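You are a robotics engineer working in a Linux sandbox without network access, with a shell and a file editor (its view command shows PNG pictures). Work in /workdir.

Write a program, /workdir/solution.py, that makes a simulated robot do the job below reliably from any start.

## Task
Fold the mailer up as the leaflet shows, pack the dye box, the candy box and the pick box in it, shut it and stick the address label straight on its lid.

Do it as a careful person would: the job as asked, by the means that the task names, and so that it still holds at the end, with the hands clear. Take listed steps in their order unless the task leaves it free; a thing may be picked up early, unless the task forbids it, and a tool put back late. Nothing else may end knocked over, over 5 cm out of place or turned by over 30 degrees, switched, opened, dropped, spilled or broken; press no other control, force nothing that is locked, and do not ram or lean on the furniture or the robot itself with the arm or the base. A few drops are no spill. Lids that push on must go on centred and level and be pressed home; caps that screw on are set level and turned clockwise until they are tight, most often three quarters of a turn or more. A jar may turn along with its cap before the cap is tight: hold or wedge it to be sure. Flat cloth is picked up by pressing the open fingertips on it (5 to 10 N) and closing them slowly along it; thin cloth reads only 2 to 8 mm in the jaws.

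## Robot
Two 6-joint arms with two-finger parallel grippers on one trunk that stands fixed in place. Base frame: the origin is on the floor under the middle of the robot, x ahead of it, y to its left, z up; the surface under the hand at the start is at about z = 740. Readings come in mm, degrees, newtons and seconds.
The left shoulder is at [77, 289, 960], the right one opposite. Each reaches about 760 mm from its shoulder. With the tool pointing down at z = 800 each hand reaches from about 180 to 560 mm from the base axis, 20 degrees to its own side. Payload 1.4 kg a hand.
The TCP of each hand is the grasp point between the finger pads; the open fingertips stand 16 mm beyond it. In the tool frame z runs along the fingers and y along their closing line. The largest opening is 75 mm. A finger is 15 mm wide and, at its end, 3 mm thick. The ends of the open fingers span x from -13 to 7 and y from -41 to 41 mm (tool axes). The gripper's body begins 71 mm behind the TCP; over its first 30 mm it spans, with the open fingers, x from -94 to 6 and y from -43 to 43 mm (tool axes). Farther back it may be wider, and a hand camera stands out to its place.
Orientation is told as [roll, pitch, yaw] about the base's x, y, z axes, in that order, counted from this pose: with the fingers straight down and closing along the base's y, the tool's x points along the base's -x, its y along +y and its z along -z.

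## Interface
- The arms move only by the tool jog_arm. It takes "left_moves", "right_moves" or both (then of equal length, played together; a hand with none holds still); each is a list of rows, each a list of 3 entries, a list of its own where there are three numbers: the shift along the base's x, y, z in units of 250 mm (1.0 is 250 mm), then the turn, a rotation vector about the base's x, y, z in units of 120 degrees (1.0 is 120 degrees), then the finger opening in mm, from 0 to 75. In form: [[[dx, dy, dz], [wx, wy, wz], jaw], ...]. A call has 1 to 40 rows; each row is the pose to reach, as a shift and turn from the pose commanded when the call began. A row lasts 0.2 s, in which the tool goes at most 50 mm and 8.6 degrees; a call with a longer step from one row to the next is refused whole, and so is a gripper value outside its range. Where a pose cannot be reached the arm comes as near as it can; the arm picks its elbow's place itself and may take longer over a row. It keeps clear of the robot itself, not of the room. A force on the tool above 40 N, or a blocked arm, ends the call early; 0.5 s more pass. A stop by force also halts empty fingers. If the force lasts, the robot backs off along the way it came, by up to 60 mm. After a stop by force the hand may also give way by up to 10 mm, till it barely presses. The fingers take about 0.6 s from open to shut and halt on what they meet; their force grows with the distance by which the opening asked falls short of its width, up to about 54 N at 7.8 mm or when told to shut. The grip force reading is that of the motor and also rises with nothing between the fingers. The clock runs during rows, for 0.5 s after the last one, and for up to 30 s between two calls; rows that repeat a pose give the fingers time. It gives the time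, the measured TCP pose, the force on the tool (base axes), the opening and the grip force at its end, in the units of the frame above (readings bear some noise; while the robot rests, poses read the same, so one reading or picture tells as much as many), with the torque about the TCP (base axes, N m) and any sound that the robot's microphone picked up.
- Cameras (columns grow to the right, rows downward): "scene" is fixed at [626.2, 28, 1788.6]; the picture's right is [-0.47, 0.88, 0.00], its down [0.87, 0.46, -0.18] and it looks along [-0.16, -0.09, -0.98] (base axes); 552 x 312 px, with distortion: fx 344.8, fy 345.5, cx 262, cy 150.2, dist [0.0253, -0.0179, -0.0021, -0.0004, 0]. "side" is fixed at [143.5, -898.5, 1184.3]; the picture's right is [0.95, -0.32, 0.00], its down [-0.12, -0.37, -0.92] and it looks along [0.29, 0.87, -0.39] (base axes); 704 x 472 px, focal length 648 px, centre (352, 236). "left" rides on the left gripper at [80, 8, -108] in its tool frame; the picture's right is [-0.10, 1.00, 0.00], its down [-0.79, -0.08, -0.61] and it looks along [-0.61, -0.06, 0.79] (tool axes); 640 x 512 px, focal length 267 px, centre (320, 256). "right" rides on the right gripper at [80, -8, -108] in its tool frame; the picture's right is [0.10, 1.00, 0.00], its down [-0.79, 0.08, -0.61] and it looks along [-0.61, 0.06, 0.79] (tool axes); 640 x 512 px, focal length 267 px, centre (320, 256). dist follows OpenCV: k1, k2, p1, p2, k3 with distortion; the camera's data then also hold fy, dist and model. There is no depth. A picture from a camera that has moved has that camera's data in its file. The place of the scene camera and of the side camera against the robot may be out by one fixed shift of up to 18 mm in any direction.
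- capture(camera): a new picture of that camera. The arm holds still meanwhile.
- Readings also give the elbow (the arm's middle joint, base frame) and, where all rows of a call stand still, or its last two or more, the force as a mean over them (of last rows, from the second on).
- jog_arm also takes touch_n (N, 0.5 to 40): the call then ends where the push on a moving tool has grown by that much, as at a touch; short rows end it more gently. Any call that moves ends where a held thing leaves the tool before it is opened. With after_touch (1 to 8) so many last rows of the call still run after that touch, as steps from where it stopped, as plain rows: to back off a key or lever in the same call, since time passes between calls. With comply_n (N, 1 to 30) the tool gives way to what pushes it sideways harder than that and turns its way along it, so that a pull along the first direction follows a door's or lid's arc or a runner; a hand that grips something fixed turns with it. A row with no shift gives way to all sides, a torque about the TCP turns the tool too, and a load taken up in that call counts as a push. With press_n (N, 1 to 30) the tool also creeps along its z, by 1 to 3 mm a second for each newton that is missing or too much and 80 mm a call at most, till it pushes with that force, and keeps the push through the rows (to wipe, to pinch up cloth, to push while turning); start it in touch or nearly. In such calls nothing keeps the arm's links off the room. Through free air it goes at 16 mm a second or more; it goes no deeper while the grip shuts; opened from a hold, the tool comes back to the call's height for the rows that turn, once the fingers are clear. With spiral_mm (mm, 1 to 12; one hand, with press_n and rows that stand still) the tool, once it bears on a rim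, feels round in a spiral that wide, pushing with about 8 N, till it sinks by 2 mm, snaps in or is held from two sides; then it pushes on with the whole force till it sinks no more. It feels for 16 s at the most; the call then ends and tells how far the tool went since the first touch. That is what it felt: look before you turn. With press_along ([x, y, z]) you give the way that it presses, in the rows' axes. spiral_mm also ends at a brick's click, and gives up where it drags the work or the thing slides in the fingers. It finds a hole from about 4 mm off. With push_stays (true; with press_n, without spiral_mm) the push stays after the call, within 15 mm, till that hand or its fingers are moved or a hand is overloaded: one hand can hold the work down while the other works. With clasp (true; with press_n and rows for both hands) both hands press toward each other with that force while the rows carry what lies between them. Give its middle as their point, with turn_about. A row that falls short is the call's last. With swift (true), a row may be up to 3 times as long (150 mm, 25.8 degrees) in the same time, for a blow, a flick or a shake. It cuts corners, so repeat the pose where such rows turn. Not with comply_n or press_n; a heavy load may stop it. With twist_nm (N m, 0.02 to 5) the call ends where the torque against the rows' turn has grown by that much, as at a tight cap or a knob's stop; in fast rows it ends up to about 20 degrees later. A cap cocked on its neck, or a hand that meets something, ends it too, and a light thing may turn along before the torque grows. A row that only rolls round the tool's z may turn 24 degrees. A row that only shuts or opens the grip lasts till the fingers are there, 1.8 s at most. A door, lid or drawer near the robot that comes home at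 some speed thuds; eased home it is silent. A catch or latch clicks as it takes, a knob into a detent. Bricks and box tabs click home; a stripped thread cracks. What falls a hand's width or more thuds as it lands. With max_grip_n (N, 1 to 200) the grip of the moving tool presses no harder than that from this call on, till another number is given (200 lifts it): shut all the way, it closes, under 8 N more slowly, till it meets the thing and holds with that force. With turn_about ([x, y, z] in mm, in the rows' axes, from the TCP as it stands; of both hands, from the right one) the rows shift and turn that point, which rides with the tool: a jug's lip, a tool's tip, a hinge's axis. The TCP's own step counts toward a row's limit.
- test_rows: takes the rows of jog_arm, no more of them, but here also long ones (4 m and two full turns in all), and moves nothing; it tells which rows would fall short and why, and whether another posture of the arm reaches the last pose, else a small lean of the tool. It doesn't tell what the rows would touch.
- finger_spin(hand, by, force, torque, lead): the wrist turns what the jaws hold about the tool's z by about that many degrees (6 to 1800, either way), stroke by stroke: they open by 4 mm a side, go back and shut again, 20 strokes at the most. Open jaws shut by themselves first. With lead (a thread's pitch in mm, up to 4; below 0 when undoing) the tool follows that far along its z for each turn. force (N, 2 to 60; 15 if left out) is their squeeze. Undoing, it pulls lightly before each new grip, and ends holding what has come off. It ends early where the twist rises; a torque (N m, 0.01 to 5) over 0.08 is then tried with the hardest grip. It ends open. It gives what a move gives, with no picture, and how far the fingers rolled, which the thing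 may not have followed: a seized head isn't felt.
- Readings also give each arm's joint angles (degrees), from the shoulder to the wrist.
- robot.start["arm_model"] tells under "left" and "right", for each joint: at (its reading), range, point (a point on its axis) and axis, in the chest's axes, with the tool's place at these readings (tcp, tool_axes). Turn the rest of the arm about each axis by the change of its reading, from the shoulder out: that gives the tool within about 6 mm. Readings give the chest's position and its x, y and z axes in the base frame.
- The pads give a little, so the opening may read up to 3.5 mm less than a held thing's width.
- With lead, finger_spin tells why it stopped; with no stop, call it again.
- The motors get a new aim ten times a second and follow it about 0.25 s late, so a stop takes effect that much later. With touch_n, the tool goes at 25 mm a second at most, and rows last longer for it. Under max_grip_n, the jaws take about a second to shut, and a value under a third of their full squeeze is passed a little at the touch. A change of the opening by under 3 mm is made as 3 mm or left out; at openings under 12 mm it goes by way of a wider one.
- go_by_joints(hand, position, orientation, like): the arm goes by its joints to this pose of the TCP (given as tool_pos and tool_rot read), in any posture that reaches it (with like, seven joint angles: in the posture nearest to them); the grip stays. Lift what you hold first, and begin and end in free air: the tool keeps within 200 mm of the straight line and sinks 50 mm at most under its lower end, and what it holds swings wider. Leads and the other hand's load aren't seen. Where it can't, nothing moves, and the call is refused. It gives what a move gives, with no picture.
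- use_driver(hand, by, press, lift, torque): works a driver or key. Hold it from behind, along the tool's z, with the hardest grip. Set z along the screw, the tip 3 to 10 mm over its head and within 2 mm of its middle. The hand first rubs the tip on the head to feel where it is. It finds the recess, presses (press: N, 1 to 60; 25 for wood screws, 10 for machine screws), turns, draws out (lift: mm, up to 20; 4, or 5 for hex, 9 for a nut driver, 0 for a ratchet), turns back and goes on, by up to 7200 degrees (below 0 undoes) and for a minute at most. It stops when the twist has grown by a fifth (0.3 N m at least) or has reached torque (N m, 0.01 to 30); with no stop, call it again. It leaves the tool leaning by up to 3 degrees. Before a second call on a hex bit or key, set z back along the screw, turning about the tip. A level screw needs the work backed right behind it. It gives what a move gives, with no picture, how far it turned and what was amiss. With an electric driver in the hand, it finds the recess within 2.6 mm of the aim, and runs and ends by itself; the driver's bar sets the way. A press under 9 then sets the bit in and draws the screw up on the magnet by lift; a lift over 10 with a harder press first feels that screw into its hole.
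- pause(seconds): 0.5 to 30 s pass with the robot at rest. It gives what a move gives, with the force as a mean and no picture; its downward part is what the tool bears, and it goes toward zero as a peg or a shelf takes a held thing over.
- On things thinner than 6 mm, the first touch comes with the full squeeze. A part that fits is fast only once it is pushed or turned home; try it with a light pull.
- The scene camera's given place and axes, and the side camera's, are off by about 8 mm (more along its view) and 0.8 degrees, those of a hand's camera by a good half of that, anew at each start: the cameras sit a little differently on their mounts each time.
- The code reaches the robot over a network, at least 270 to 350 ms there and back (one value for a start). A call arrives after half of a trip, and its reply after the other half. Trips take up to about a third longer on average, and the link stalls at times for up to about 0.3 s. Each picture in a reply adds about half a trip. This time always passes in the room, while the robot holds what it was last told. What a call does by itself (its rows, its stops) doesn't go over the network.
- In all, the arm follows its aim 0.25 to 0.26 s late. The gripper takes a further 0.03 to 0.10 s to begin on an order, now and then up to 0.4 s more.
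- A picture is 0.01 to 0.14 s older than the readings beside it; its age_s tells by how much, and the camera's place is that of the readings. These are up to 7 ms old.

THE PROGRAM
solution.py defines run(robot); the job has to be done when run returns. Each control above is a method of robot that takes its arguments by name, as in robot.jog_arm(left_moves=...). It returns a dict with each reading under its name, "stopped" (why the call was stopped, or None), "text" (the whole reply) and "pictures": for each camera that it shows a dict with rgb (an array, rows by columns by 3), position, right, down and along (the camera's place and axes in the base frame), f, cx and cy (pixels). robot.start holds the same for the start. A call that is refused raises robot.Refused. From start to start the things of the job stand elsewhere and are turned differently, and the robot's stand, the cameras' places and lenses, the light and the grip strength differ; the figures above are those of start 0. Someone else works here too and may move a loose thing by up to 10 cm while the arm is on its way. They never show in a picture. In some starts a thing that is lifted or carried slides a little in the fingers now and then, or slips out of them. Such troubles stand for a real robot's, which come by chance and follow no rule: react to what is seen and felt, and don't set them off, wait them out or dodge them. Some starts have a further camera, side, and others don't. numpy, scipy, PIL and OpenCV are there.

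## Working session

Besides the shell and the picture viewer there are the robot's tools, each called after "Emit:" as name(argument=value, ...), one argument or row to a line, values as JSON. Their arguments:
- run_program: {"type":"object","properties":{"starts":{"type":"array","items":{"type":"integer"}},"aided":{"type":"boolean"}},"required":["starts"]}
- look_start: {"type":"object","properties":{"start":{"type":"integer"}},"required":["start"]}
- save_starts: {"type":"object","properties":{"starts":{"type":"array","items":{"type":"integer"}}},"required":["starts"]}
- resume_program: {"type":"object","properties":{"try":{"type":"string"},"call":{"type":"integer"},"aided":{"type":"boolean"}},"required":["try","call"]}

Start 0 reads:
time: 0.0
left_tool_pos: [315.5, 108.8, 987.8]
left_tool_rot: [-0.6, -0.1, -0.5]
left_contact_force: [-1.3, 0.8, -0.8]
left_ft_torque: [-0.01, -0.02, -0.02]
left_opening: 75.1
left_gripper_force: 0.1
left_joint angles: [32.4, 18.1, 0.0, 81.7, 79.8, 89.5, 31.9]
left_elbow: [145.9, 245.1, 1210.9]
right_tool_pos: [356.9, -170.1, 955.8]
right_tool_rot: [0.5, -0.3, 0.6]
right_contact_force: [0.0, 0.5, 0.5]
right_ft_torque: [0.01, 0.0, 0.0]
right_opening: 75.1
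right_gripper_force: 0.1
right_joint angles: [20.8, 20.1, 0.0, 86.2, 73.2, 89.6, 20.2]
right_elbow: [163.9, -260.9, 1208.0]
chest position: [0.1, 0.1, 960.1]
chest axes: [[1.0, -0.0002, 0.0], [0.0002, 1.0, 0.0], [0.0, 0.0, 1.0]]
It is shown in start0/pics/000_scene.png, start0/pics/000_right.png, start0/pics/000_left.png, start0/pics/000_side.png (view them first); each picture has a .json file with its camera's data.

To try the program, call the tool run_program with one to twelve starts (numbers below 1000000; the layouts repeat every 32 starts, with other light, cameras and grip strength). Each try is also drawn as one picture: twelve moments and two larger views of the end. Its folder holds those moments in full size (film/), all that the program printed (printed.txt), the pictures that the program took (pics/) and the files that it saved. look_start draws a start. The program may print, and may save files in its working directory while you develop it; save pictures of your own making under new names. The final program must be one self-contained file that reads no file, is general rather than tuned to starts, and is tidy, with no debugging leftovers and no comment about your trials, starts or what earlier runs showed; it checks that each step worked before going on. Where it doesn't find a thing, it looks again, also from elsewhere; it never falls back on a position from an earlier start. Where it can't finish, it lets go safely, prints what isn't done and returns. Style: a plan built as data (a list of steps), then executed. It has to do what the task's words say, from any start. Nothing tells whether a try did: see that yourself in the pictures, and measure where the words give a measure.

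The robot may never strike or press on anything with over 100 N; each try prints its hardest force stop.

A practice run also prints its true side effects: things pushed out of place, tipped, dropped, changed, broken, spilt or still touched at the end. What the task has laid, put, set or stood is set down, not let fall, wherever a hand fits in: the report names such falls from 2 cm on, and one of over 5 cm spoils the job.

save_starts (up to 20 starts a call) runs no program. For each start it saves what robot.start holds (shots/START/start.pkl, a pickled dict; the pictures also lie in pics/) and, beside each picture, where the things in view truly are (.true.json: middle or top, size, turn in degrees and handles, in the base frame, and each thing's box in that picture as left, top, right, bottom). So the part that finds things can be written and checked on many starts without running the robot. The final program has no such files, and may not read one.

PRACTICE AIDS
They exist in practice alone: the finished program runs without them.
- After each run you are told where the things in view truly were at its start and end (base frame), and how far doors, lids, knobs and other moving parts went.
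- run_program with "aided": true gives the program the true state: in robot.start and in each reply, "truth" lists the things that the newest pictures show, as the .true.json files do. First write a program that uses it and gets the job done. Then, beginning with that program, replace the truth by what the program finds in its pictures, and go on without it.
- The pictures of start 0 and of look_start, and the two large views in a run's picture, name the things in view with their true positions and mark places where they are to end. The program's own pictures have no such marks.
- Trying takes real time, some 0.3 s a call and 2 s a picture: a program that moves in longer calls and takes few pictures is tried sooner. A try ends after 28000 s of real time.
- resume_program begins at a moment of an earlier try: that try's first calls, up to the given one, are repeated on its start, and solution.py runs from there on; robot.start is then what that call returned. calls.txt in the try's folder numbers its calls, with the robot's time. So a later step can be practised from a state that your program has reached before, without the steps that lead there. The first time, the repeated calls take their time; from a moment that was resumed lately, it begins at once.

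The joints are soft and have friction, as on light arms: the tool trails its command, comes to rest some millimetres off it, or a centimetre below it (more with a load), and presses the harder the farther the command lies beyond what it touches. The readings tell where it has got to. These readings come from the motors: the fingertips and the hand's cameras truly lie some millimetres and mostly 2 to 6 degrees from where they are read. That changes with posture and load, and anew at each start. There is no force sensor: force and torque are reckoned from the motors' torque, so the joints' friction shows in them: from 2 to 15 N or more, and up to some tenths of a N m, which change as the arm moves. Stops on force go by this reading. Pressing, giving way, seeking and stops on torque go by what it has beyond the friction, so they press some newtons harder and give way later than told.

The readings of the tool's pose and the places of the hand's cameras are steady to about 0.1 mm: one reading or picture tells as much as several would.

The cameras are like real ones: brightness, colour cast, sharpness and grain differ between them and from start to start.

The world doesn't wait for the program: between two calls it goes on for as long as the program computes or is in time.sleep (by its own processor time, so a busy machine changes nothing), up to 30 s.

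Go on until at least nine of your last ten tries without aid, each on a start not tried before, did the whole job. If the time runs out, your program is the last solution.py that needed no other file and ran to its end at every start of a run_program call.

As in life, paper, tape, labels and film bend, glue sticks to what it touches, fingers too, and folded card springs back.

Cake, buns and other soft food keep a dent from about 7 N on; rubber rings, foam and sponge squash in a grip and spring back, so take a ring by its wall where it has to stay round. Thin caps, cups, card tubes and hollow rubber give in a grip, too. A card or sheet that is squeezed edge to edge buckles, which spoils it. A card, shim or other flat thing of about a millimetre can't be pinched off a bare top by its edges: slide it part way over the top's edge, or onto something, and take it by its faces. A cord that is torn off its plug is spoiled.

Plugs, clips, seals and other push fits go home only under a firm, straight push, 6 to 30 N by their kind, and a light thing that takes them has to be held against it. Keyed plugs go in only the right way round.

```bash
cd /workdir; ls -laR . | head -60; cat start0/pics/*.json; nproc; free -g
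```

```text
.:
total 16
drwxr-xr-x  4 agent agent 4096 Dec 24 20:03 .
drwxr-xr-x 22 root  root  4096 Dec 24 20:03 ..
drwxr-xr-x  2 agent agent 4096 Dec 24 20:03 pics
drwxr-xr-x  3 agent agent 4096 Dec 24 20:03 start0

./pics:
total 8
drwxr-xr-x 2 agent agent 4096 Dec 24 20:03 .
drwxr-xr-x 4 agent agent 4096 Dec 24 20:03 ..

./start0:
total 12
drwxr-xr-x 3 agent agent 4096 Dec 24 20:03 .
drwxr-xr-x 4 agent agent 4096 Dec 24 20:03 ..
drwxr-xr-x 2 agent agent 4096 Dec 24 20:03 pics

./start0/pics:
total 1736
drwxr-xr-x 2 agent agent   4096 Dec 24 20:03 .
drwxr-xr-x 3 agent agent   4096 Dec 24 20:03 ..
-rw-r--r-- 1 agent agent    197 Jan  1  1970 000_left.json
-rw-r--r-- 1 agent agent 490095 Jan  1  1970 000_left.png
-rw-r--r-- 1 agent agent    195 Jan  1  1970 000_right.json
-rw-r--r-- 1 agent agent 475751 Jan  1  1970 000_right.png
-rw-r--r-- 1 agent agent    273 Jan  1  1970 000_scene.json
-rw-r--r-- 1 agent agent 290661 Jan  1  1970 000_scene.png
-rw-r--r-- 1 agent agent    196 Jan  1  1970 000_side.json
-rw-r--r-- 1 agent agent 489255 Jan  1  1970 000_side.png
{"position": [236.0, 118.8, 1095.3], "right": [0.1067, 0.9942, -0.0092], "down": [0.7852, -0.0786, 0.6143], "along": [0.6101, -0.0728, -0.789], "f": 267.3, "cx": 320.0, "cy": 256.0, "age_s": 0.034}{"position": [277.1, -179.0, 1063.1], "right": [-0.1075, 0.9942, 0.01], "down": [0.7829, 0.0784, 0.6173], "along": [0.6129, 0.0742, -0.7867], "f": 267.3, "cx": 320.0, "cy": 256.0, "age_s": 0.029}{"position": [626.2, 28.0, 1788.6], "right": [-0.4708, 0.8822, 0.0], "down": [0.8673, 0.4629, -0.1829], "along": [-0.1613, -0.0861, -0.9831], "f": 344.8, "cx": 262.0, "cy": 150.2, "fy": 345.5, "dist": [0.0253, -0.0179, -0.0021, -0.0004, 0], "model": "radial", "age_s": 0.1}{"position": [143.5, -898.5, 1184.3], "right": [0.9481, -0.318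, 0.0], "down": [-0.1242, -0.3703, -0.9206], "along": [0.2927, 0.8728, -0.3906], "f": 648.4, "cx": 352.0, "cy": 236.0, "age_s": 0.056}2
               total        used        free      shared  buff/cache   available
Mem:               3           0           3           0           0           3
Swap:              0           0           0
```

View /workdir/start0/pics/000_scene.png

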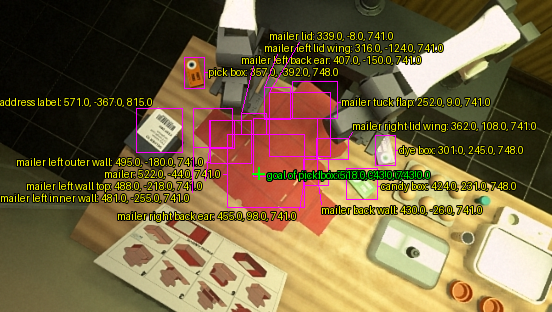

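View /workdir/start0/pics/000_right.png

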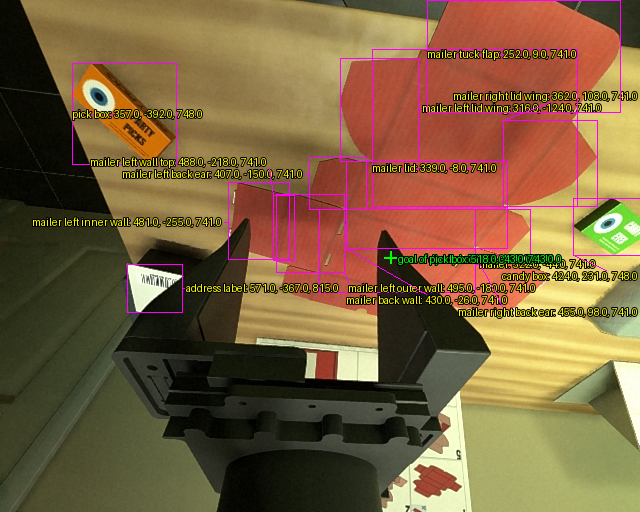

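View /workdir/start0/pics/000_left.png

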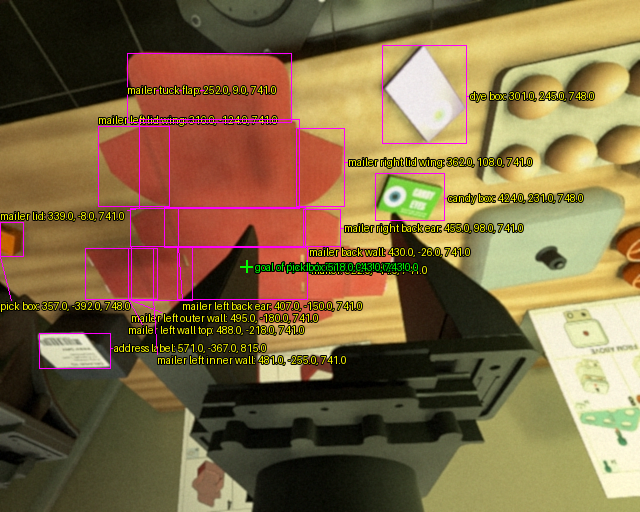

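View /workdir/start0/pics/000_side.png

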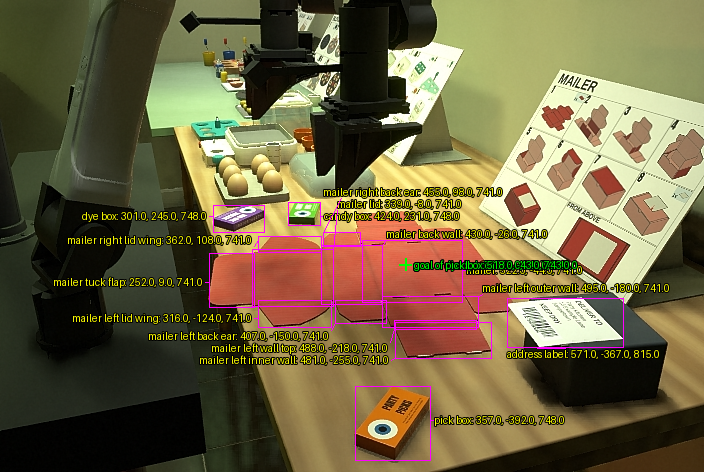

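Emit:
save_starts(
  starts=[0,1,2,3,4,5,6,7,8,9,10,11,12,13,14,15],
)

```text
shots/0: start.pkl, pics/000_scene.true.json, pics/000_right.true.json, pics/000_left.true.json, pics/000_side.true.json
shots/1: start.pkl, pics/000_scene.true.json, pics/000_right.true.json, pics/000_left.true.json, pics/000_side.true.json
shots/2: start.pkl, pics/000_scene.true.json, pics/000_right.true.json, pics/000_left.true.json, pics/000_side.true.json
shots/3: start.pkl, pics/000_scene.true.json, pics/000_right.true.json, pics/000_left.true.json, pics/000_side.true.json
shots/4: start.pkl, pics/000_scene.true.json, pics/000_right.true.json, pics/000_left.true.json, pics/000_side.true.json
shots/5: start.pkl, pics/000_scene.true.json, pics/000_right.true.json, pics/000_left.true.json, pics/000_side.true.json
shots/6: start.pkl, pics/000_scene.true.json, pics/000_right.true.json, pics/000_left.true.json, pics/000_side.true.json
shots/7: start.pkl, pics/000_scene.true.json, pics/000_right.true.json, pics/000_left.true.json, pics/000_side.true.json
shots/8: start.pkl, pics/000_scene.true.json, pics/000_right.true.json, pics/000_left.true.json, pics/000_side.true.json
shots/9: start.pkl, pics/000_scene.true.json, pics/000_right.true.json, pics/000_left.true.json, pics/000_side.true.json
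shots/10: start.pkl, pics/000_scene.true.json, pics/000_right.true.json, pics/000_left.true.json, pics/000_side.true.json
shots/11: start.pkl, pics/000_scene.true.json, pics/000_right.true.json, pics/000_left.true.json, pics/000_side.true.json
shots/12: start.pkl, pics/000_scene.true.json, pics/000_right.true.json, pics/000_left.true.json, pics/000_side.true.json
shots/13: start.pkl, pics/000_scene.true.json, pics/000_right.true.json, pics/000_left.true.json, pics/000_side.true.json
shots/14: start.pkl, pics/000_scene.true.json, pics/000_right.true.json, pics/000_left.true.json, pics/000_side.true.json
shots/15: start.pkl, pics/000_scene.true.json, pics/000_right.true.json, pics/000_left.true.json, pics/000_side.true.json
```

```bash
cd /workdir; ls -R shots | head -40; cat shots/0/pics/000_scene.true.json; python3 -c "
import pickle
d=pickle.load(open('shots/0/start.pkl','rb'))
for k,v in d.items():
    if k=='pictures':
        for c,p in v.items(): print(c,{a:(b.shape if hasattr(b,'shape') and b.size>10 else b) for a,b in p.items()})
    else: print(k,v)
"; python3 --version; pip list 2>/dev/null
```

```text
shots:
0
1
10
11
12
13
14
15
2
3
4
5
6
7
8
9

shots/0:
pics
start.pkl

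shots/0/pics:
000_left.json
000_left.png
000_left.true.json
000_right.json
000_right.png
000_right.true.json
000_scene.json
000_scene.png
000_scene.true.json
000_side.json
000_side.png
000_side.true.json

shots/1:
pics
start.pkl

{"time_s": 0.0, "things": [{"name": "mailer", "centre": [522.0, -44.0, 741.0], "size": [206.0, 118.0, 3.0], "yaw": 79.0, "tilt": 0, "foot_top_z": [740.0, 743.0], "box": [227, 134, 304, 207]}, {"name": "dye box", "centre": [301.0, 245.0, 748.0], "size": [85.0, 52.0, 16.0], "yaw": -142.0, "tilt": 0, "foot_top_z": [740.0, 756.0], "box": [375, 135, 395, 165]}, {"name": "mailer inside", "top": [518.0, -43.0, 743.0], "size": [162.0, 91.0], "yaw": 79.0}, {"name": "candy box", "centre": [424.0, 231.0, 748.0], "size": [80.0, 50.0, 16.0], "yaw": 67.0, "tilt": 0, "foot_top_z": [740.0, 756.0], "box": [346, 168, 377, 199]}, {"name": "pick box", "centre": [357.0, -392.0, 748.0], "size": [90.0, 45.0, 16.0], "yaw": 43.0, "tilt": 0, "foot_top_z": [740.0, 756.0], "box": [184, 57, 204, 88]}, {"name": "address label", "centre": [571.0, -367.0, 815.0], "size": [95.0, 95.0, 0.0], "yaw": -100.0, "tilt": 0, "foot_top_z": [814.0, 816.0], "box": [136, 108, 182, 152]}, {"name": "mailer left back ear", "centre": [407.0, -150.0, 741.0], "handles": [[407.0, -171.0, 741.0]], "moves": "turns", "axis": [-0.98, 0.19, 0.0], "pivot": [410.0, -124.0, 741.0], "now": 0.0, "shut_open": [90.0, 0.0], "box": [241, 113, 266, 134]}, {"name": "mailer left lid wing", "centre": [316.0, -124.0, 741.0], "handles": [[300.0, -148.0, 741.0]], "moves": "turns", "axis": [-0.98, 0.19, 0.0], "pivot": [323.0, -99.0, 741.0], "now": 0.0, "shut_open": [90.0, 0.0], "box": [264, 87, 290, 119]}, {"name": "mailer right lid wing", "centre": [362.0, 108.0, 741.0], "handles": [[356.0, 136.0, 741.0]], "moves": "turns",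 "axis": [0.98, -0.19, 0.0], "pivot": [358.0, 82.0, 741.0], "now": 0.0, "shut_open": [90.0, 0.0], "box": [316, 138, 348, 159]}, {"name": "mailer left outer wall", "centre": [495.0, -180.0, 741.0], "moves": "turns", "axis": [-0.98, 0.19, 0.0], "pivot": [502.0, -145.0, 741.0], "now": -0.0, "shut_open": [90.0, 0.0], "box": [210, 120, 251, 163]}, {"name": "mailer left wall top", "centre": [488.0, -218.0, 741.0], "moves": "turns", "axis": [-0.98, 0.19, 0.0], "pivot": [489.0, -214.0, 741.0], "now": 0.0, "shut_open": [90.0, 0.0], "box": [209, 120, 234, 148]}, {"name": "mailer left inner wall", "centre": [481.0, -255.0, 741.0], "handles": [[475.0, -281.0, 741.0]], "moves": "turns", "axis": [-0.98, 0.19, 0.0], "pivot": [487.0, -221.0, 741.0], "now": 0.0, "shut_open": [90.0, 0.0], "box": [193, 108, 232, 147]}, {"name": "mailer back wall", "centre": [430.0, -26.0, 741.0], "moves": "turns", "axis": [0.19, 0.98, 0.0], "pivot": [464.0, -33.0, 741.0], "now": -0.0, "shut_open": [90.0, 0.0], "box": [253, 118, 317, 176]}, {"name": "mailer lid", "centre": [339.0, -8.0, 741.0], "moves": "turns", "axis": [0.19, 0.98, 0.0], "pivot": [395.0, -19.0, 741.0], "now": -0.0, "shut_open": [90.0, 0.0], "box": [269, 92, 330, 156]}, {"name": "mailer tuck flap", "centre": [252.0, 9.0, 741.0], "handles": [[229.0, 14.0, 741.0]], "moves": "turns", "axis": [0.19, 0.98, 0.0], "pivot": [283.0, 3.0, 741.0], "now": -0.0, "shut_open": [90.0, 0.0], "box": [292, 81, 337, 118]}, {"name": "mailer right back ear", "centre": [455.0, 98.0, 741.0], "handles": [[463.0, 117.0, 741.0]], "moves": "turns", "axis": [0.98, -0.19, 0.0], "pivot": [448.0, 72.0, 741.0], "now": 0.0, "shut_open": [90.0, 0.0], "box": [303, 159, 328, 185]}]}stopped None
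text time: 0.0
left_tool_pos: [315.5, 108.8, 987.8]
left_tool_rot: [-0.6, -0.1, -0.5]
left_contact_force: [-1.3, 0.8, -0.8]
left_ft_torque: [-0.01, -0.02, -0.02]
left_opening: 75.1
left_gripper_force: 0.1
left_joint angles: [32.4, 18.1, 0.0, 81.7, 79.8, 89.5, 31.9]
left_elbow: [145.9, 245.1, 1210.9]
right_tool_pos: [356.9, -170.1, 955.8]
right_tool_rot: [0.5, -0.3, 0.6]
right_contact_force: [0.0, 0.5, 0.5]
right_ft_torque: [0.01, 0.0, 0.0]
right_opening: 75.1
right_gripper_force: 0.1
right_joint angles: [20.8, 20.1, 0.0, 86.2, 73.2, 89.6, 20.2]
right_elbow: [163.9, -260.9, 1208.0]
chest position: [0.1, 0.1, 960.1]
chest axes: [[1.0, -0.0002, 0.0], [0.0002, 1.0, 0.0], [0.0, 0.0, 1.0]]
time 0.0
left_tool_pos [315.5, 108.8, 987.8]
left_tool_rot [-0.6, -0.1, -0.5]
left_contact_force [-1.3, 0.8, -0.8]
left_ft_torque [-0.01, -0.02, -0.02]
left_opening 75.1
left_gripper_force 0.1
left_joint angles [32.4, 18.1, 0.0, 81.7, 79.8, 89.5, 31.9]
left_elbow [145.9, 245.1, 1210.9]
right_tool_pos [356.9, -170.1, 955.8]
right_tool_rot [0.5, -0.3, 0.6]
right_contact_force [0.0, 0.5, 0.5]
right_ft_torque [0.01, 0.0, 0.0]
right_opening 75.1
right_gripper_force 0.1
right_joint angles [20.8, 20.1, 0.0, 86.2, 73.2, 89.6, 20.2]
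right_elbow [163.9, -260.9, 1208.0]
chest position [0.1, 0.1, 960.1]
chest axes [[1.0, -0.0002, 0.0], [0.0002, 1.0, 0.0], [0.0, 0.0, 1.0]]
scene {'position': array([ 626.2,   28. , 1788.6]), 'right': array([-0.4708,  0.8822,  0.    ]), 'down': array([ 0.8673,  0.4629, -0.1829]), 'along': array([-0.1613, -0.0861, -0.9831]), 'f': 344.8, 'cx': 262.0, 'cy': 150.2, 'fy': 345.5, 'dist': array([ 0.0253, -0.0179, -0.0021, -0.0004,  0.    ]), 'model': 'radial', 'age_s': 0.1, 'rgb': (312, 552, 3)}
right {'position': array([ 277.1, -179. , 1063.1]), 'right': array([-0.1075,  0.9942,  0.01  ]), 'down': array([0.7829, 0.0784, 0.6173]), 'along': array([ 0.6129,  0.0742, -0.7867]), 'f': 267.3, 'cx': 320.0, 'cy': 256.0, 'age_s': 0.029, 'rgb': (512, 640, 3)}
left {'position': array([ 236. ,  118.8, 1095.3]), 'right': array([ 0.1067,  0.9942, -0.0092]), 'down': array([ 0.7852, -0.0786,  0.6143]), 'along': array([ 0.6101, -0.0728, -0.789 ]), 'f': 267.3, 'cx': 320.0, 'cy': 256.0, 'age_s': 0.034, 'rgb': (512, 640, 3)}
side {'position': array([ 143.5, -898.5, 1184.3]), 'right': array([ 0.9481, -0.318 ,  0.    ]), 'down': array([-0.1242, -0.3703, -0.9206]), 'along': array([ 0.2927,  0.8728, -0.3906]), 'f': 648.4, 'cx': 352.0, 'cy': 236.0, 'age_s': 0.056, 'rgb': (472, 704, 3)}
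arm_model {'left': {'at': [32.36, 18.1, 0.0, 81.75, 79.76, 89.53, 31.85], 'range': [[-148.0, 173.0], [-88.0, 118.0], [0.0, 0.0], [2.0, 175.0], [-88.0, 88.0], [2.0, 178.0], [-118.0, 118.0]], 'point': [[60.0, 300.0, -40.9], [76.9, 289.3, 0.0], [76.9, 289.3, 0.0], [146.2, 245.4, 250.9], [358.7, 110.7, 268.1], [392.5, 89.3, 194.4], [359.2, 110.0, 158.8]], 'axis': [[0.0, 0.0, -1.0], [0.5353, 0.8447, 0.0], [0.0, 0.0, 0.0], [0.5353, 0.8447, 0.0], [0.5353, 0.8447, 0.0], [0.8446, -0.5353, 0.0068], [-0.0013, 0.0106, 0.9999]], 'slides': [False, False, False, False, False, False, False], 'tcp': [315.4, 109.0, 27.8], 'tool_axes': [[-1.0, 0.009, -0.0014], [0.009, 0.9999, -0.0106], [0.0013, -0.0106, -0.9999]]}, 'right': {'at': [20.76, 20.15, 0.0, 86.23, 73.17, 89.63, 20.16], 'range': [[-148.0, 173.0], [-88.0, 118.0], [0.0, 0.0], [2.0, 175.0], [-88.0, 88.0], [2.0, 178.0], [-118.0, 118.0]], 'point': [[60.0, -300.0, -40.9], [78.7, -292.9, 0.0], [78.7, -292.9, 0.0], [163.7, -260.7, 247.8], [399.4, -171.4, 236.3], [436.8, -157.2, 162.6], [400.1, -170.9, 127.0]], 'axis': [[0.0, 0.0, 1.0], [-0.3544, 0.9351, 0.0], [0.0, 0.0, 0.0], [-0.3544, 0.9351, 0.0], [-0.3544, 0.9351, 0.0], [-0.9351, -0.3544, -0.0079], [0.0051, 0.0089, -0.9999]], 'slides': [False, False, False, False, False, False, False], 'tcp': [356.8, -170.2, -4.2], 'tool_axes': [[-0.9999, -0.0104, -0.0052], [-0.0104, 0.9999, 0.0088], [0.0051, 0.0089, -0.9999]]}}
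Python 3.13.15
```

Emit:
save_starts(
  starts=[16,17,18,19,20,21,22,23,24,25,26,27,28,29,30,31],
)

```text
shots/16: start.pkl, pics/000_scene.true.json, pics/000_right.true.json, pics/000_left.true.json, pics/000_side.true.json
shots/17: start.pkl, pics/000_scene.true.json, pics/000_right.true.json, pics/000_left.true.json, pics/000_side.true.json
shots/18: start.pkl, pics/000_scene.true.json, pics/000_right.true.json, pics/000_left.true.json, pics/000_side.true.json
shots/19: start.pkl, pics/000_scene.true.json, pics/000_right.true.json, pics/000_left.true.json, pics/000_side.true.json
shots/20: start.pkl, pics/000_scene.true.json, pics/000_right.true.json, pics/000_left.true.json, pics/000_side.true.json
shots/21: start.pkl, pics/000_scene.true.json, pics/000_right.true.json, pics/000_left.true.json, pics/000_side.true.json
shots/22: start.pkl, pics/000_scene.true.json, pics/000_right.true.json, pics/000_left.true.json, pics/000_side.true.json
shots/23: start.pkl, pics/000_scene.true.json, pics/000_right.true.json, pics/000_left.true.json, pics/000_side.true.json
shots/24: start.pkl, pics/000_scene.true.json, pics/000_right.true.json, pics/000_left.true.json, pics/000_side.true.json
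shots/25: start.pkl, pics/000_scene.true.json, pics/000_right.true.json, pics/000_left.true.json, pics/000_side.true.json
shots/26: start.pkl, pics/000_scene.true.json, pics/000_right.true.json, pics/000_left.true.json, pics/000_side.true.json
shots/27: start.pkl, pics/000_scene.true.json, pics/000_right.true.json, pics/000_left.true.json, pics/000_side.true.json
shots/28: start.pkl, pics/000_scene.true.json, pics/000_right.true.json, pics/000_left.true.json, pics/000_side.true.json
shots/29: start.pkl, pics/000_scene.true.json, pics/000_right.true.json, pics/000_left.true.json, pics/000_side.true.json
shots/30: start.pkl, pics/000_scene.true.json, pics/000_right.true.json, pics/000_left.true.json, pics/000_side.true.json
shots/31: start.pkl, pics/000_scene.true.json, pics/000_right.true.json, pics/000_left.true.json, pics/000_side.true.json
```

```bash
cd /workdir; cat > survey.py <<'E'
import json,glob,pickle,numpy as np
for s in range(32):
    T={}
    for f in glob.glob(f'shots/{s}/pics/*.true.json'):
        for t in json.load(open(f))['things']: T[t['name']]=t
    d=pickle.load(open(f'shots/{s}/start.pkl','rb'))
    print(s,list(d['pictures']),len(T), d['left_tool_pos'],d['right_tool_pos'],d['chest position'])
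    for n in ['mailer','mailer inside','dye box','candy box','pick box','address label']:
        t=T.get(n)
        if t: print('    ',n,t.get('centre',t.get('top')),t['size'],t['yaw'])
        else: print('    ',n,'none')
    print('    ', {k[7:]:t['centre'] for k,t in T.items() if k in('mailer lid','mailer tuck flap')})
E
python3 survey.py; python3 -c "
import cv2,scipy,numpy,PIL;print(cv2.__version__,scipy.__version__,numpy.__version__)
import matplotlib"; python3 -c "import mujoco"
```

```text
0 ['scene', 'right', 'left', 'side'] 16 [315.5, 108.8, 987.8] [356.9, -170.1, 955.8] [0.1, 0.1, 960.1]
     mailer [522.0, -44.0, 741.0] [206.0, 118.0, 3.0] 79.0
     mailer inside [518.0, -43.0, 743.0] [162.0, 91.0] 79.0
     dye box [301.0, 245.0, 748.0] [85.0, 52.0, 16.0] -142.0
     candy box [424.0, 231.0, 748.0] [80.0, 50.0, 16.0] 67.0
     pick box [357.0, -392.0, 748.0] [90.0, 45.0, 16.0] 43.0
     address label [571.0, -367.0, 815.0] [95.0, 95.0, 0.0] -100.0
     {'lid': [339.0, -8.0, 741.0], 'tuck flap': [252.0, 9.0, 741.0]}
1 ['scene', 'right', 'left', 'side'] 16 [317.6, 103.4, 955.9] [322.3, -228.4, 1015.5] [0.1, 0.1, 960.0]
     mailer [521.0, -17.0, 741.0] [206.0, 118.0, 3.0] 122.0
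     mailer inside [517.0, -19.0, 743.0] [162.0, 91.0] 122.0
     dye box [288.0, 94.0, 748.0] [85.0, 52.0, 16.0] 103.0
     candy box [382.0, 253.0, 748.0] [80.0, 50.0, 16.0] -131.0
     pick box [309.0, -342.0, 748.0] [90.0, 45.0, 16.0] 108.0
     address label [439.0, -350.0, 815.0] [95.0, 95.0, 0.0] -115.0
     {'tuck flap': [288.0, -164.0, 741.0], 'lid': [363.0, -116.0, 741.0]}
2 ['scene', 'right', 'left', 'side'] 16 [273.1, 30.3, 977.9] [300.2, -257.7, 1018.7] [0.1, 0.1, 960.0]
     mailer [328.0, -88.0, 741.0] [206.0, 118.0, 3.0] -100.0
     mailer inside [332.0, -88.0, 743.0] [162.0, 91.0] -100.0
     dye box [214.0, 207.0, 748.0] [85.0, 52.0, 16.0] -166.0
     candy box [497.0, 121.0, 748.0] [80.0, 50.0, 16.0] -159.0
     pick box [346.0, -429.0, 748.0] [90.0, 45.0, 16.0] 7.0
     address label [457.0, -404.0, 815.0] [95.0, 95.0, 0.0] -84.0
     {}
3 ['scene', 'right', 'left', 'side'] 16 [314.1, 114.7, 955.7] [306.8, -132.6, 955.5] [-0.0, -0.1, 960.0]
     mailer [424.0, -26.0, 741.0] [206.0, 118.0, 3.0] -99.0
     mailer inside [428.0, -27.0, 743.0] [162.0, 91.0] -99.0
     dye box [614.0, 205.0, 748.0] [85.0, 52.0, 16.0] -121.0
     candy box [496.0, 313.0, 748.0] [80.0, 50.0, 16.0] -177.0
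     pick box [371.0, -345.0, 748.0] [90.0, 45.0, 16.0] -115.0
     address label [547.0, -272.0, 815.0] [95.0, 95.0, 0.0] -117.0
     {}
4 ['scene', 'right', 'left', 'side'] 16 [266.8, 55.7, 955.7] [328.1, -220.7, 955.7] [0.1, -0.0, 960.1]
     mailer [340.0, -74.0, 741.0] [206.0, 118.0, 3.0] -57.0
     mailer inside [343.0, -72.0, 743.0] [162.0, 91.0] -57.0
     dye box [239.0, 252.0, 748.0] [85.0, 52.0, 16.0] -1.0
     candy box [354.0, 263.0, 748.0] [80.0, 50.0, 16.0] 7.0
     pick box [340.0, -382.0, 748.0] [90.0, 45.0, 16.0] 66.0
     address label [516.0, -380.0, 815.0] [95.0, 95.0, 0.0] -90.0
     {}
5 ['scene', 'right', 'left', 'side'] 16 [274.1, 20.5, 955.5] [277.1, -281.6, 987.9] [-0.1, 0.0, 960.0]
     mailer [392.0, -123.0, 741.0] [206.0, 118.0, 3.0] -113.0
     mailer inside [395.0, -124.0, 743.0] [162.0, 91.0] -113.0
     dye box [354.0, 125.0, 748.0] [85.0, 52.0, 16.0] 36.0
     candy box [649.0, 111.0, 748.0] [80.0, 50.0, 16.0] -82.0
     pick box [461.0, -430.0, 748.0] [90.0, 45.0, 16.0] 54.0
     address label [598.0, -422.0, 815.0] [95.0, 95.0, 0.0] -88.0
     {}
6 ['scene', 'right', 'left', 'side'] 16 [325.5, 76.8, 956.4] [314.2, -239.9, 955.6] [0.0, 0.0, 960.1]
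     mailer [320.0, -88.0, 741.0] [206.0, 118.0, 3.0] -102.0
     mailer inside [324.0, -89.0, 743.0] [162.0, 91.0] -102.0
     dye box [570.0, 247.0, 748.0] [85.0, 52.0, 16.0] -51.0
     candy box [506.0, 139.0, 748.0] [80.0, 50.0, 16.0] 84.0
     pick box [473.0, -372.0, 748.0] [90.0, 45.0, 16.0] -20.0
     address label [575.0, -322.0, 815.0] [95.0, 95.0, 0.0] -87.0
     {}
7 ['scene', 'right', 'left', 'side'] 11 [293.7, 403.5, 951.1] [360.0, -273.9, 955.8] [0.1, 0.1, 960.0]
     mailer [313.0, -97.0, 741.0] [206.0, 118.0, 3.0] -90.0
     mailer inside [317.0, -97.0, 743.0] [162.0, 91.0] -90.0
     dye box [461.0, 221.0, 748.0] [85.0, 52.0, 16.0] 178.0
     candy box [470.0, 99.0, 748.0] [80.0, 50.0, 16.0] -95.0
     pick box [462.0, -398.0, 748.0] [90.0, 45.0, 16.0] -116.0
     address label [569.0, -409.0, 815.0] [95.0, 95.0, 0.0] -86.0
     {}
8 ['scene', 'right', 'left', 'side'] 16 [317.6, 102.4, 955.9] [293.8, -158.9, 1009.8] [0.0, -0.1, 960.2]
     mailer [321.0, -42.0, 741.0] [206.0, 118.0, 3.0] -112.0
     mailer inside [325.0, -43.0, 743.0] [162.0, 91.0] -112.0
     dye box [275.0, 214.0, 748.0] [85.0, 52.0, 16.0] 9.0
     candy box [523.0, 136.0, 748.0] [80.0, 50.0, 16.0] 75.0
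     pick box [423.0, -359.0, 748.0] [90.0, 45.0, 16.0] 168.0
     address label [535.0, -357.0, 815.0] [95.0, 95.0, 0.0] -112.0
     {}
9 ['scene', 'right', 'left', 'side'] 13 [304.7, 379.3, 983.5] [348.9, -296.0, 955.7] [0.1, 0.0, 959.8]
     mailer [363.0, -172.0, 741.0] [206.0, 118.0, 3.0] -86.0
     mailer inside [367.0, -172.0, 743.0] [162.0, 91.0] -86.0
     dye box [545.0, 92.0, 748.0] [85.0, 52.0, 16.0] -158.0
     candy box [645.0, 35.0, 748.0] [80.0, 50.0, 16.0] -104.0
     pick box [450.0, -480.0, 748.0] [90.0, 45.0, 16.0] 39.0
     address label [625.0, -429.0, 815.0] [95.0, 95.0, 0.0] -97.0
     {}
10 ['scene', 'right', 'left', 'side'] 16 [268.9, 49.8, 956.1] [338.7, -204.2, 955.6] [-0.0, 0.0, 959.8]
     mailer [358.0, -62.0, 741.0] [206.0, 118.0, 3.0] -99.0
     mailer inside [362.0, -63.0, 743.0] [162.0, 91.0] -99.0
     dye box [394.0, 256.0, 748.0] [85.0, 52.0, 16.0] -81.0
     candy box [494.0, 225.0, 748.0] [80.0, 50.0, 16.0] 2.0
     pick box [413.0, -400.0, 748.0] [90.0, 45.0, 16.0] 53.0
     address label [598.0, -321.0, 815.0] [95.0, 95.0, 0.0] -117.0
     {}
11 ['scene', 'right', 'left', 'side'] 16 [275.2, -5.8, 955.7] [310.5, -244.6, 955.4] [-0.1, -0.1, 960.1]
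     mailer [370.0, -152.0, 741.0] [206.0, 118.0, 3.0] -73.0
     mailer inside [374.0, -151.0, 743.0] [162.0, 91.0] -73.0
     dye box [285.0, 148.0, 748.0] [85.0, 52.0, 16.0] -68.0
     candy box [459.0, 101.0, 748.0] [80.0, 50.0, 16.0] -118.0
     pick box [292.0, -436.0, 748.0] [90.0, 45.0, 16.0] 4.0
     address label [571.0, -407.0, 815.0] [95.0, 95.0, 0.0] -78.0
     {}
12 ['scene', 'right', 'left', 'side'] 16 [273.0, 34.9, 955.5] [348.3, -186.6, 955.6] [0.1, -0.2, 960.1]
     mailer [309.0, -67.0, 741.0] [206.0, 118.0, 3.0] -104.0
     mailer inside [313.0, -68.0, 743.0] [162.0, 91.0] -104.0
     dye box [260.0, 243.0, 748.0] [85.0, 52.0, 16.0] 75.0
     candy box [500.0, 174.0, 748.0] [80.0, 50.0, 16.0] 101.0
     pick box [354.0, -398.0, 748.0] [90.0, 45.0, 16.0] -79.0
     address label [518.0, -306.0, 815.0] [95.0, 95.0, 0.0] -90.0
     {}
13 ['scene', 'right', 'left', 'side'] 16 [265.2, 71.9, 985.0] [250.1, -475.2, 1010.2] [0.2, -0.1, 960.1]
     mailer [318.0, -29.0, 741.0] [206.0, 118.0, 3.0] -107.0
     mailer inside [322.0, -30.0, 743.0] [162.0, 91.0] -107.0
     dye box [301.0, 263.0, 748.0] [85.0, 52.0, 16.0] -6.0
     candy box [534.0, 268.0, 748.0] [80.0, 50.0, 16.0] -99.0
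     pick box [375.0, -296.0, 748.0] [90.0, 45.0, 16.0] -152.0
     address label [583.0, -328.0, 815.0] [95.0, 95.0, 0.0] -71.0
     {}
14 ['scene', 'right', 'left', 'side'] 16 [274.8, 16.8, 982.8] [359.7, -362.2, 955.7] [0.0, -0.0, 959.9]
     mailer [476.0, -186.0, 741.0] [206.0, 118.0, 3.0] 14.0
     mailer inside [475.0, -182.0, 743.0] [162.0, 91.0] 14.0
     dye box [282.0, 76.0, 748.0] [85.0, 52.0, 16.0] -79.0
     candy box [692.0, 82.0, 748.0] [80.0, 50.0, 16.0] 125.0
     pick box [341.0, -442.0, 748.0] [90.0, 45.0, 16.0] 95.0
     address label [537.0, -398.0, 815.0] [95.0, 95.0, 0.0] -88.0
     {'tuck flap': [412.0, 82.0, 741.0], 'lid': [432.0, -4.0, 741.0]}
15 ['scene', 'right', 'left', 'side'] 11 [295.3, 402.3, 952.7] [278.7, -184.9, 1009.6] [-0.0, -0.0, 960.1]
     mailer [478.0, -156.0, 741.0] [206.0, 118.0, 3.0] -108.0
     mailer inside [481.0, -157.0, 743.0] [162.0, 91.0] -108.0
     dye box [541.0, 154.0, 748.0] [85.0, 52.0, 16.0] -116.0
     candy box [685.0, 100.0, 748.0] [80.0, 50.0, 16.0] 16.0
     pick box [513.0, -445.0, 748.0] [90.0, 45.0, 16.0] 111.0
     address label [698.0, -420.0, 815.0] [95.0, 95.0, 0.0] -94.0
     {}
16 ['scene', 'right', 'left', 'side'] 16 [274.9, -2.6, 955.7] [271.0, -287.6, 1012.8] [-0.1, 0.0, 959.9]
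     mailer [433.0, -197.0, 741.0] [206.0, 118.0, 3.0] -97.0
     mailer inside [437.0, -197.0, 743.0] [162.0, 91.0] -97.0
     dye box [414.0, 159.0, 748.0] [85.0, 52.0, 16.0] -140.0
     candy box [656.0, 110.0, 748.0] [80.0, 50.0, 16.0] -68.0
     pick box [399.0, -512.0, 748.0] [90.0, 45.0, 16.0] 164.0
     address label [681.0, -429.0, 815.0] [95.0, 95.0, 0.0] -86.0
     {}
17 ['scene', 'right', 'left', 'side'] 16 [268.0, 59.2, 955.4] [342.1, -198.3, 955.5] [-0.1, -0.0, 959.9]
     mailer [417.0, -70.0, 741.0] [206.0, 118.0, 3.0] -64.0
     mailer inside [421.0, -68.0, 743.0] [162.0, 91.0] -64.0
     dye box [339.0, 260.0, 748.0] [85.0, 52.0, 16.0] -129.0
     candy box [452.0, 275.0, 748.0] [80.0, 50.0, 16.0] -16.0
     pick box [337.0, -327.0, 748.0] [90.0, 45.0, 16.0] -145.0
     address label [631.0, -251.0, 815.0] [95.0, 95.0, 0.0] -73.0
     {}
18 ['scene', 'right', 'left', 'side'] 16 [324.9, 85.2, 955.5] [241.0, -484.2, 1014.6] [0.2, 0.0, 960.1]
     mailer [354.0, -52.0, 741.0] [206.0, 118.0, 3.0] -74.0
     mailer inside [357.0, -51.0, 743.0] [162.0, 91.0] -74.0
     dye box [370.0, 246.0, 748.0] [85.0, 52.0, 16.0] -12.0
     candy box [491.0, 242.0, 748.0] [80.0, 50.0, 16.0] -127.0
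     pick box [468.0, -352.0, 748.0] [90.0, 45.0, 16.0] 160.0
     address label [573.0, -320.0, 815.0] [95.0, 95.0, 0.0] -86.0
     {'lid': [533.0, -1.0, 741.0]}
19 ['scene', 'right', 'left', 'side'] 16 [273.5, 25.2, 955.5] [339.0, -202.7, 955.6] [-0.0, -0.1, 960.0]
     mailer [275.0, -99.0, 741.0] [206.0, 118.0, 3.0] -71.0
     mailer inside [279.0, -98.0, 743.0] [162.0, 91.0] -71.0
     dye box [326.0, 264.0, 748.0] [85.0, 52.0, 16.0] 16.0
     candy box [488.0, 242.0, 748.0] [80.0, 50.0, 16.0] -106.0
     pick box [222.0, -395.0, 748.0] [90.0, 45.0, 16.0] -68.0
     address label [420.0, -352.0, 815.0] [95.0, 95.0, 0.0] -98.0
     {}
20 ['scene', 'right', 'left', 'side'] 16 [269.7, 53.7, 955.5] [278.4, -185.1, 1011.5] [0.1, 0.0, 960.0]
     mailer [370.0, -91.0, 741.0] [206.0, 118.0, 3.0] -109.0
     mailer inside [374.0, -93.0, 743.0] [162.0, 91.0] -109.0
     dye box [326.0, 147.0, 748.0] [85.0, 52.0, 16.0] -26.0
     candy box [590.0, 70.0, 748.0] [80.0, 50.0, 16.0] -169.0
     pick box [384.0, -417.0, 748.0] [90.0, 45.0, 16.0] -176.0
     address label [651.0, -428.0, 815.0] [95.0, 95.0, 0.0] -86.0
     {}
21 ['scene', 'right', 'left', 'side'] 16 [321.5, 95.3, 955.7] [243.5, -478.1, 1008.7] [0.1, -0.0, 960.0]
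     mailer [451.0, -50.0, 741.0] [206.0, 118.0, 3.0] -105.0
     mailer inside [455.0, -51.0, 743.0] [162.0, 91.0] -105.0
     dye box [407.0, 215.0, 748.0] [85.0, 52.0, 16.0] -179.0
     candy box [524.0, 254.0, 748.0] [80.0, 50.0, 16.0] -17.0
     pick box [507.0, -326.0, 748.0] [90.0, 45.0, 16.0] 22.0
     address label [652.0, -317.0, 815.0] [95.0, 95.0, 0.0] -74.0
     {}
22 ['scene', 'right', 'left', 'side'] 14 [325.0, 77.1, 955.9] [223.3, -503.2, 1015.5] [-0.0, 0.3, 960.0]
     mailer [423.0, -106.0, 741.0] [206.0, 118.0, 3.0] -106.0
     mailer inside [427.0, -107.0, 743.0] [162.0, 91.0] -106.0
     dye box [630.0, 135.0, 748.0] [85.0, 52.0, 16.0] 164.0
     candy box [529.0, 224.0, 748.0] [80.0, 50.0, 16.0] 15.0
     pick box [443.0, -392.0, 748.0] [90.0, 45.0, 16.0] -120.0
     address label [698.0, -410.0, 815.0] [95.0, 95.0, 0.0] -89.0
     {}
23 ['scene', 'right', 'left', 'side'] 16 [274.7, 10.5, 955.5] [316.6, -277.3, 955.4] [0.0, 0.0, 960.2]
     mailer [373.0, -153.0, 741.0] [206.0, 118.0, 3.0] -113.0
     mailer inside [377.0, -155.0, 743.0] [162.0, 91.0] -113.0
     dye box [385.0, 154.0, 748.0] [85.0, 52.0, 16.0] 4.0
     candy box [627.0, 125.0, 748.0] [80.0, 50.0, 16.0] -72.0
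     pick box [483.0, -460.0, 748.0] [90.0, 45.0, 16.0] -81.0
     address label [632.0, -425.0, 815.0] [95.0, 95.0, 0.0] -118.0
     {}
24 ['scene', 'right', 'left', 'side'] 16 [269.3, 55.5, 955.5] [334.0, -211.8, 983.8] [0.1, -0.0, 960.0]
     mailer [379.0, -37.0, 741.0] [206.0, 118.0, 3.0] -121.0
     mailer inside [383.0, -39.0, 743.0] [162.0, 91.0] -121.0
     dye box [259.0, 203.0, 748.0] [85.0, 52.0, 16.0] 169.0
     candy box [372.0, 237.0, 748.0] [80.0, 50.0, 16.0] -92.0
     pick box [290.0, -337.0, 748.0] [90.0, 45.0, 16.0] -31.0
     address label [485.0, -357.0, 815.0] [95.0, 95.0, 0.0] -103.0
     {}
25 ['scene', 'right', 'left', 'side'] 16 [326.8, 76.7, 955.5] [327.7, -220.6, 1001.6] [0.1, -0.1, 959.9]
     mailer [381.0, -57.0, 741.0] [206.0, 118.0, 3.0] -88.0
     mailer inside [385.0, -57.0, 743.0] [162.0, 91.0] -88.0
     dye box [292.0, 290.0, 748.0] [85.0, 52.0, 16.0] 80.0
     candy box [541.0, 200.0, 748.0] [80.0, 50.0, 16.0] 72.0
     pick box [265.0, -307.0, 748.0] [90.0, 45.0, 16.0] 70.0
     address label [562.0, -318.0, 815.0] [95.0, 95.0, 0.0] -86.0
     {}
26 ['scene', 'right', 'left', 'side'] 16 [322.8, 86.5, 956.1] [330.3, -217.5, 955.6] [-0.0, 0.0, 960.0]
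     mailer [371.0, -60.0, 741.0] [206.0, 118.0, 3.0] -111.0
     mailer inside [375.0, -61.0, 743.0] [162.0, 91.0] -111.0
     dye box [516.0, 242.0, 748.0] [85.0, 52.0, 16.0] -37.0
     candy box [326.0, 183.0, 748.0] [80.0, 50.0, 16.0] 8.0
     pick box [283.0, -394.0, 748.0] [90.0, 45.0, 16.0] 111.0
     address label [616.0, -345.0, 815.0] [95.0, 95.0, 0.0] -111.0
     {}
27 ['scene', 'right', 'left', 'side'] 16 [274.7, -8.0, 955.8] [307.6, -284.5, 1005.0] [-0.2, -0.0, 960.0]
     mailer [320.0, -134.0, 741.0] [206.0, 118.0, 3.0] -99.0
     mailer inside [324.0, -134.0, 743.0] [162.0, 91.0] -99.0
     dye box [214.0, 136.0, 748.0] [85.0, 52.0, 16.0] 129.0
     candy box [519.0, 64.0, 748.0] [80.0, 50.0, 16.0] -149.0
     pick box [203.0, -453.0, 748.0] [90.0, 45.0, 16.0] 71.0
     address label [449.0, -407.0, 815.0] [95.0, 95.0, 0.0] -101.0
     {}
28 ['scene', 'right', 'left', 'side'] 16 [314.7, 111.7, 955.7] [346.6, -189.6, 955.8] [-0.1, -0.0, 960.0]
     mailer [398.0, -48.0, 741.0] [206.0, 118.0, 3.0] -91.0
     mailer inside [402.0, -48.0, 743.0] [162.0, 91.0] -91.0
     dye box [297.0, 176.0, 748.0] [85.0, 52.0, 16.0] -103.0
     candy box [419.0, 259.0, 748.0] [80.0, 50.0, 16.0] -114.0
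     pick box [312.0, -389.0, 748.0] [90.0, 45.0, 16.0] 175.0
     address label [557.0, -285.0, 815.0] [95.0, 95.0, 0.0] -121.0
     {}
29 ['scene', 'right', 'left', 'side'] 16 [323.8, 90.2, 955.6] [337.9, -204.4, 955.7] [-0.0, 0.1, 960.0]
     mailer [331.0, -44.0, 741.0] [206.0, 118.0, 3.0] -89.0
     mailer inside [335.0, -44.0, 743.0] [162.0, 91.0] -89.0
     dye box [292.0, 270.0, 748.0] [85.0, 52.0, 16.0] -143.0
     candy box [452.0, 290.0, 748.0] [80.0, 50.0, 16.0] 154.0
     pick box [266.0, -345.0, 748.0] [90.0, 45.0, 16.0] 47.0
     address label [457.0, -257.0, 815.0] [95.0, 95.0, 0.0] -96.0
     {}
30 ['scene', 'right', 'left', 'side'] 16 [307.5, 129.3, 955.6] [307.7, -130.9, 955.7] [-0.2, -0.0, 960.0]
     mailer [432.0, 31.0, 741.0] [206.0, 118.0, 3.0] -89.0
     mailer inside [436.0, 31.0, 743.0] [162.0, 91.0] -89.0
     dye box [293.0, 299.0, 748.0] [85.0, 52.0, 16.0] -114.0
     candy box [564.0, 330.0, 748.0] [80.0, 50.0, 16.0] 77.0
     pick box [403.0, -301.0, 748.0] [90.0, 45.0, 16.0] -86.0
     address label [575.0, -278.0, 815.0] [95.0, 95.0, 0.0] -76.0
     {}
31 ['scene', 'right', 'left', 'side'] 16 [318.1, 101.7, 955.8] [312.7, -120.3, 994.4] [-0.1, -0.0, 959.9]
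     mailer [339.0, -15.0, 741.0] [206.0, 118.0, 3.0] -75.0
     mailer inside [343.0, -14.0, 743.0] [162.0, 91.0] -75.0
     dye box [251.0, 311.0, 748.0] [85.0, 52.0, 16.0] -152.0
     candy box [364.0, 309.0, 748.0] [80.0, 50.0, 16.0] 137.0
     pick box [271.0, -282.0, 748.0] [90.0, 45.0, 16.0] 162.0
     address label [481.0, -283.0, 815.0] [95.0, 95.0, 0.0] -83.0
     {}
4.12.0 1.16.1 2.3.5Traceback (most recent call last):
  File "<string>", line 3, in <module>
    import matplotlib
ModuleNotFoundError: No module named 'matplotlib'
```

```bash
cd /workdir; cat > montage.py <<'E'
import sys,cv2,numpy as np
def montage(files,cols,out,scale=1.0,labels=None):
    ims=[cv2.imread(f) if isinstance(f,str) else f for f in files]
    ims=[cv2.resize(i,None,fx=scale,fy=scale,interpolation=cv2.INTER_AREA if scale<1 else cv2.INTER_CUBIC) for i in ims]
    h=max(i.shape[0] for i in ims);w=max(i.shape[1] for i in ims)
    rows=(len(ims)+cols-1)//cols
    M=np.zeros((rows*h,cols*w,3),np.uint8)
    for k,i in enumerate(ims):
        r,c=divmod(k,cols);M[r*h:r*h+i.shape[0],c*w:c*w+i.shape[1]]=i
        l=labels[k] if labels else (files[k][-28:] if isinstance(files[k],str) else str(k))
        cv2.putText(M,l,(c*w+4,r*h+14),0,0.45,(0,255,255),1)
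    cv2.imwrite(out,M)
if __name__=='__main__':
    montage(sys.argv[4:],int(sys.argv[2]),sys.argv[1],float(sys.argv[3]))
E
mkdir -p v; python3 montage.py v/m1.png 3 1.0 $(for s in 0 1 2 3 4 5 6 7 8 9 10 14; do echo shots/$s/pics/000_scene.png; done); python3 montage.py v/m2.png 3 0.8 $(for s in 1 2 3 4 5 6 7 8 14; do echo shots/$s/pics/000_side.png; done)
```

```text
(no output)
```

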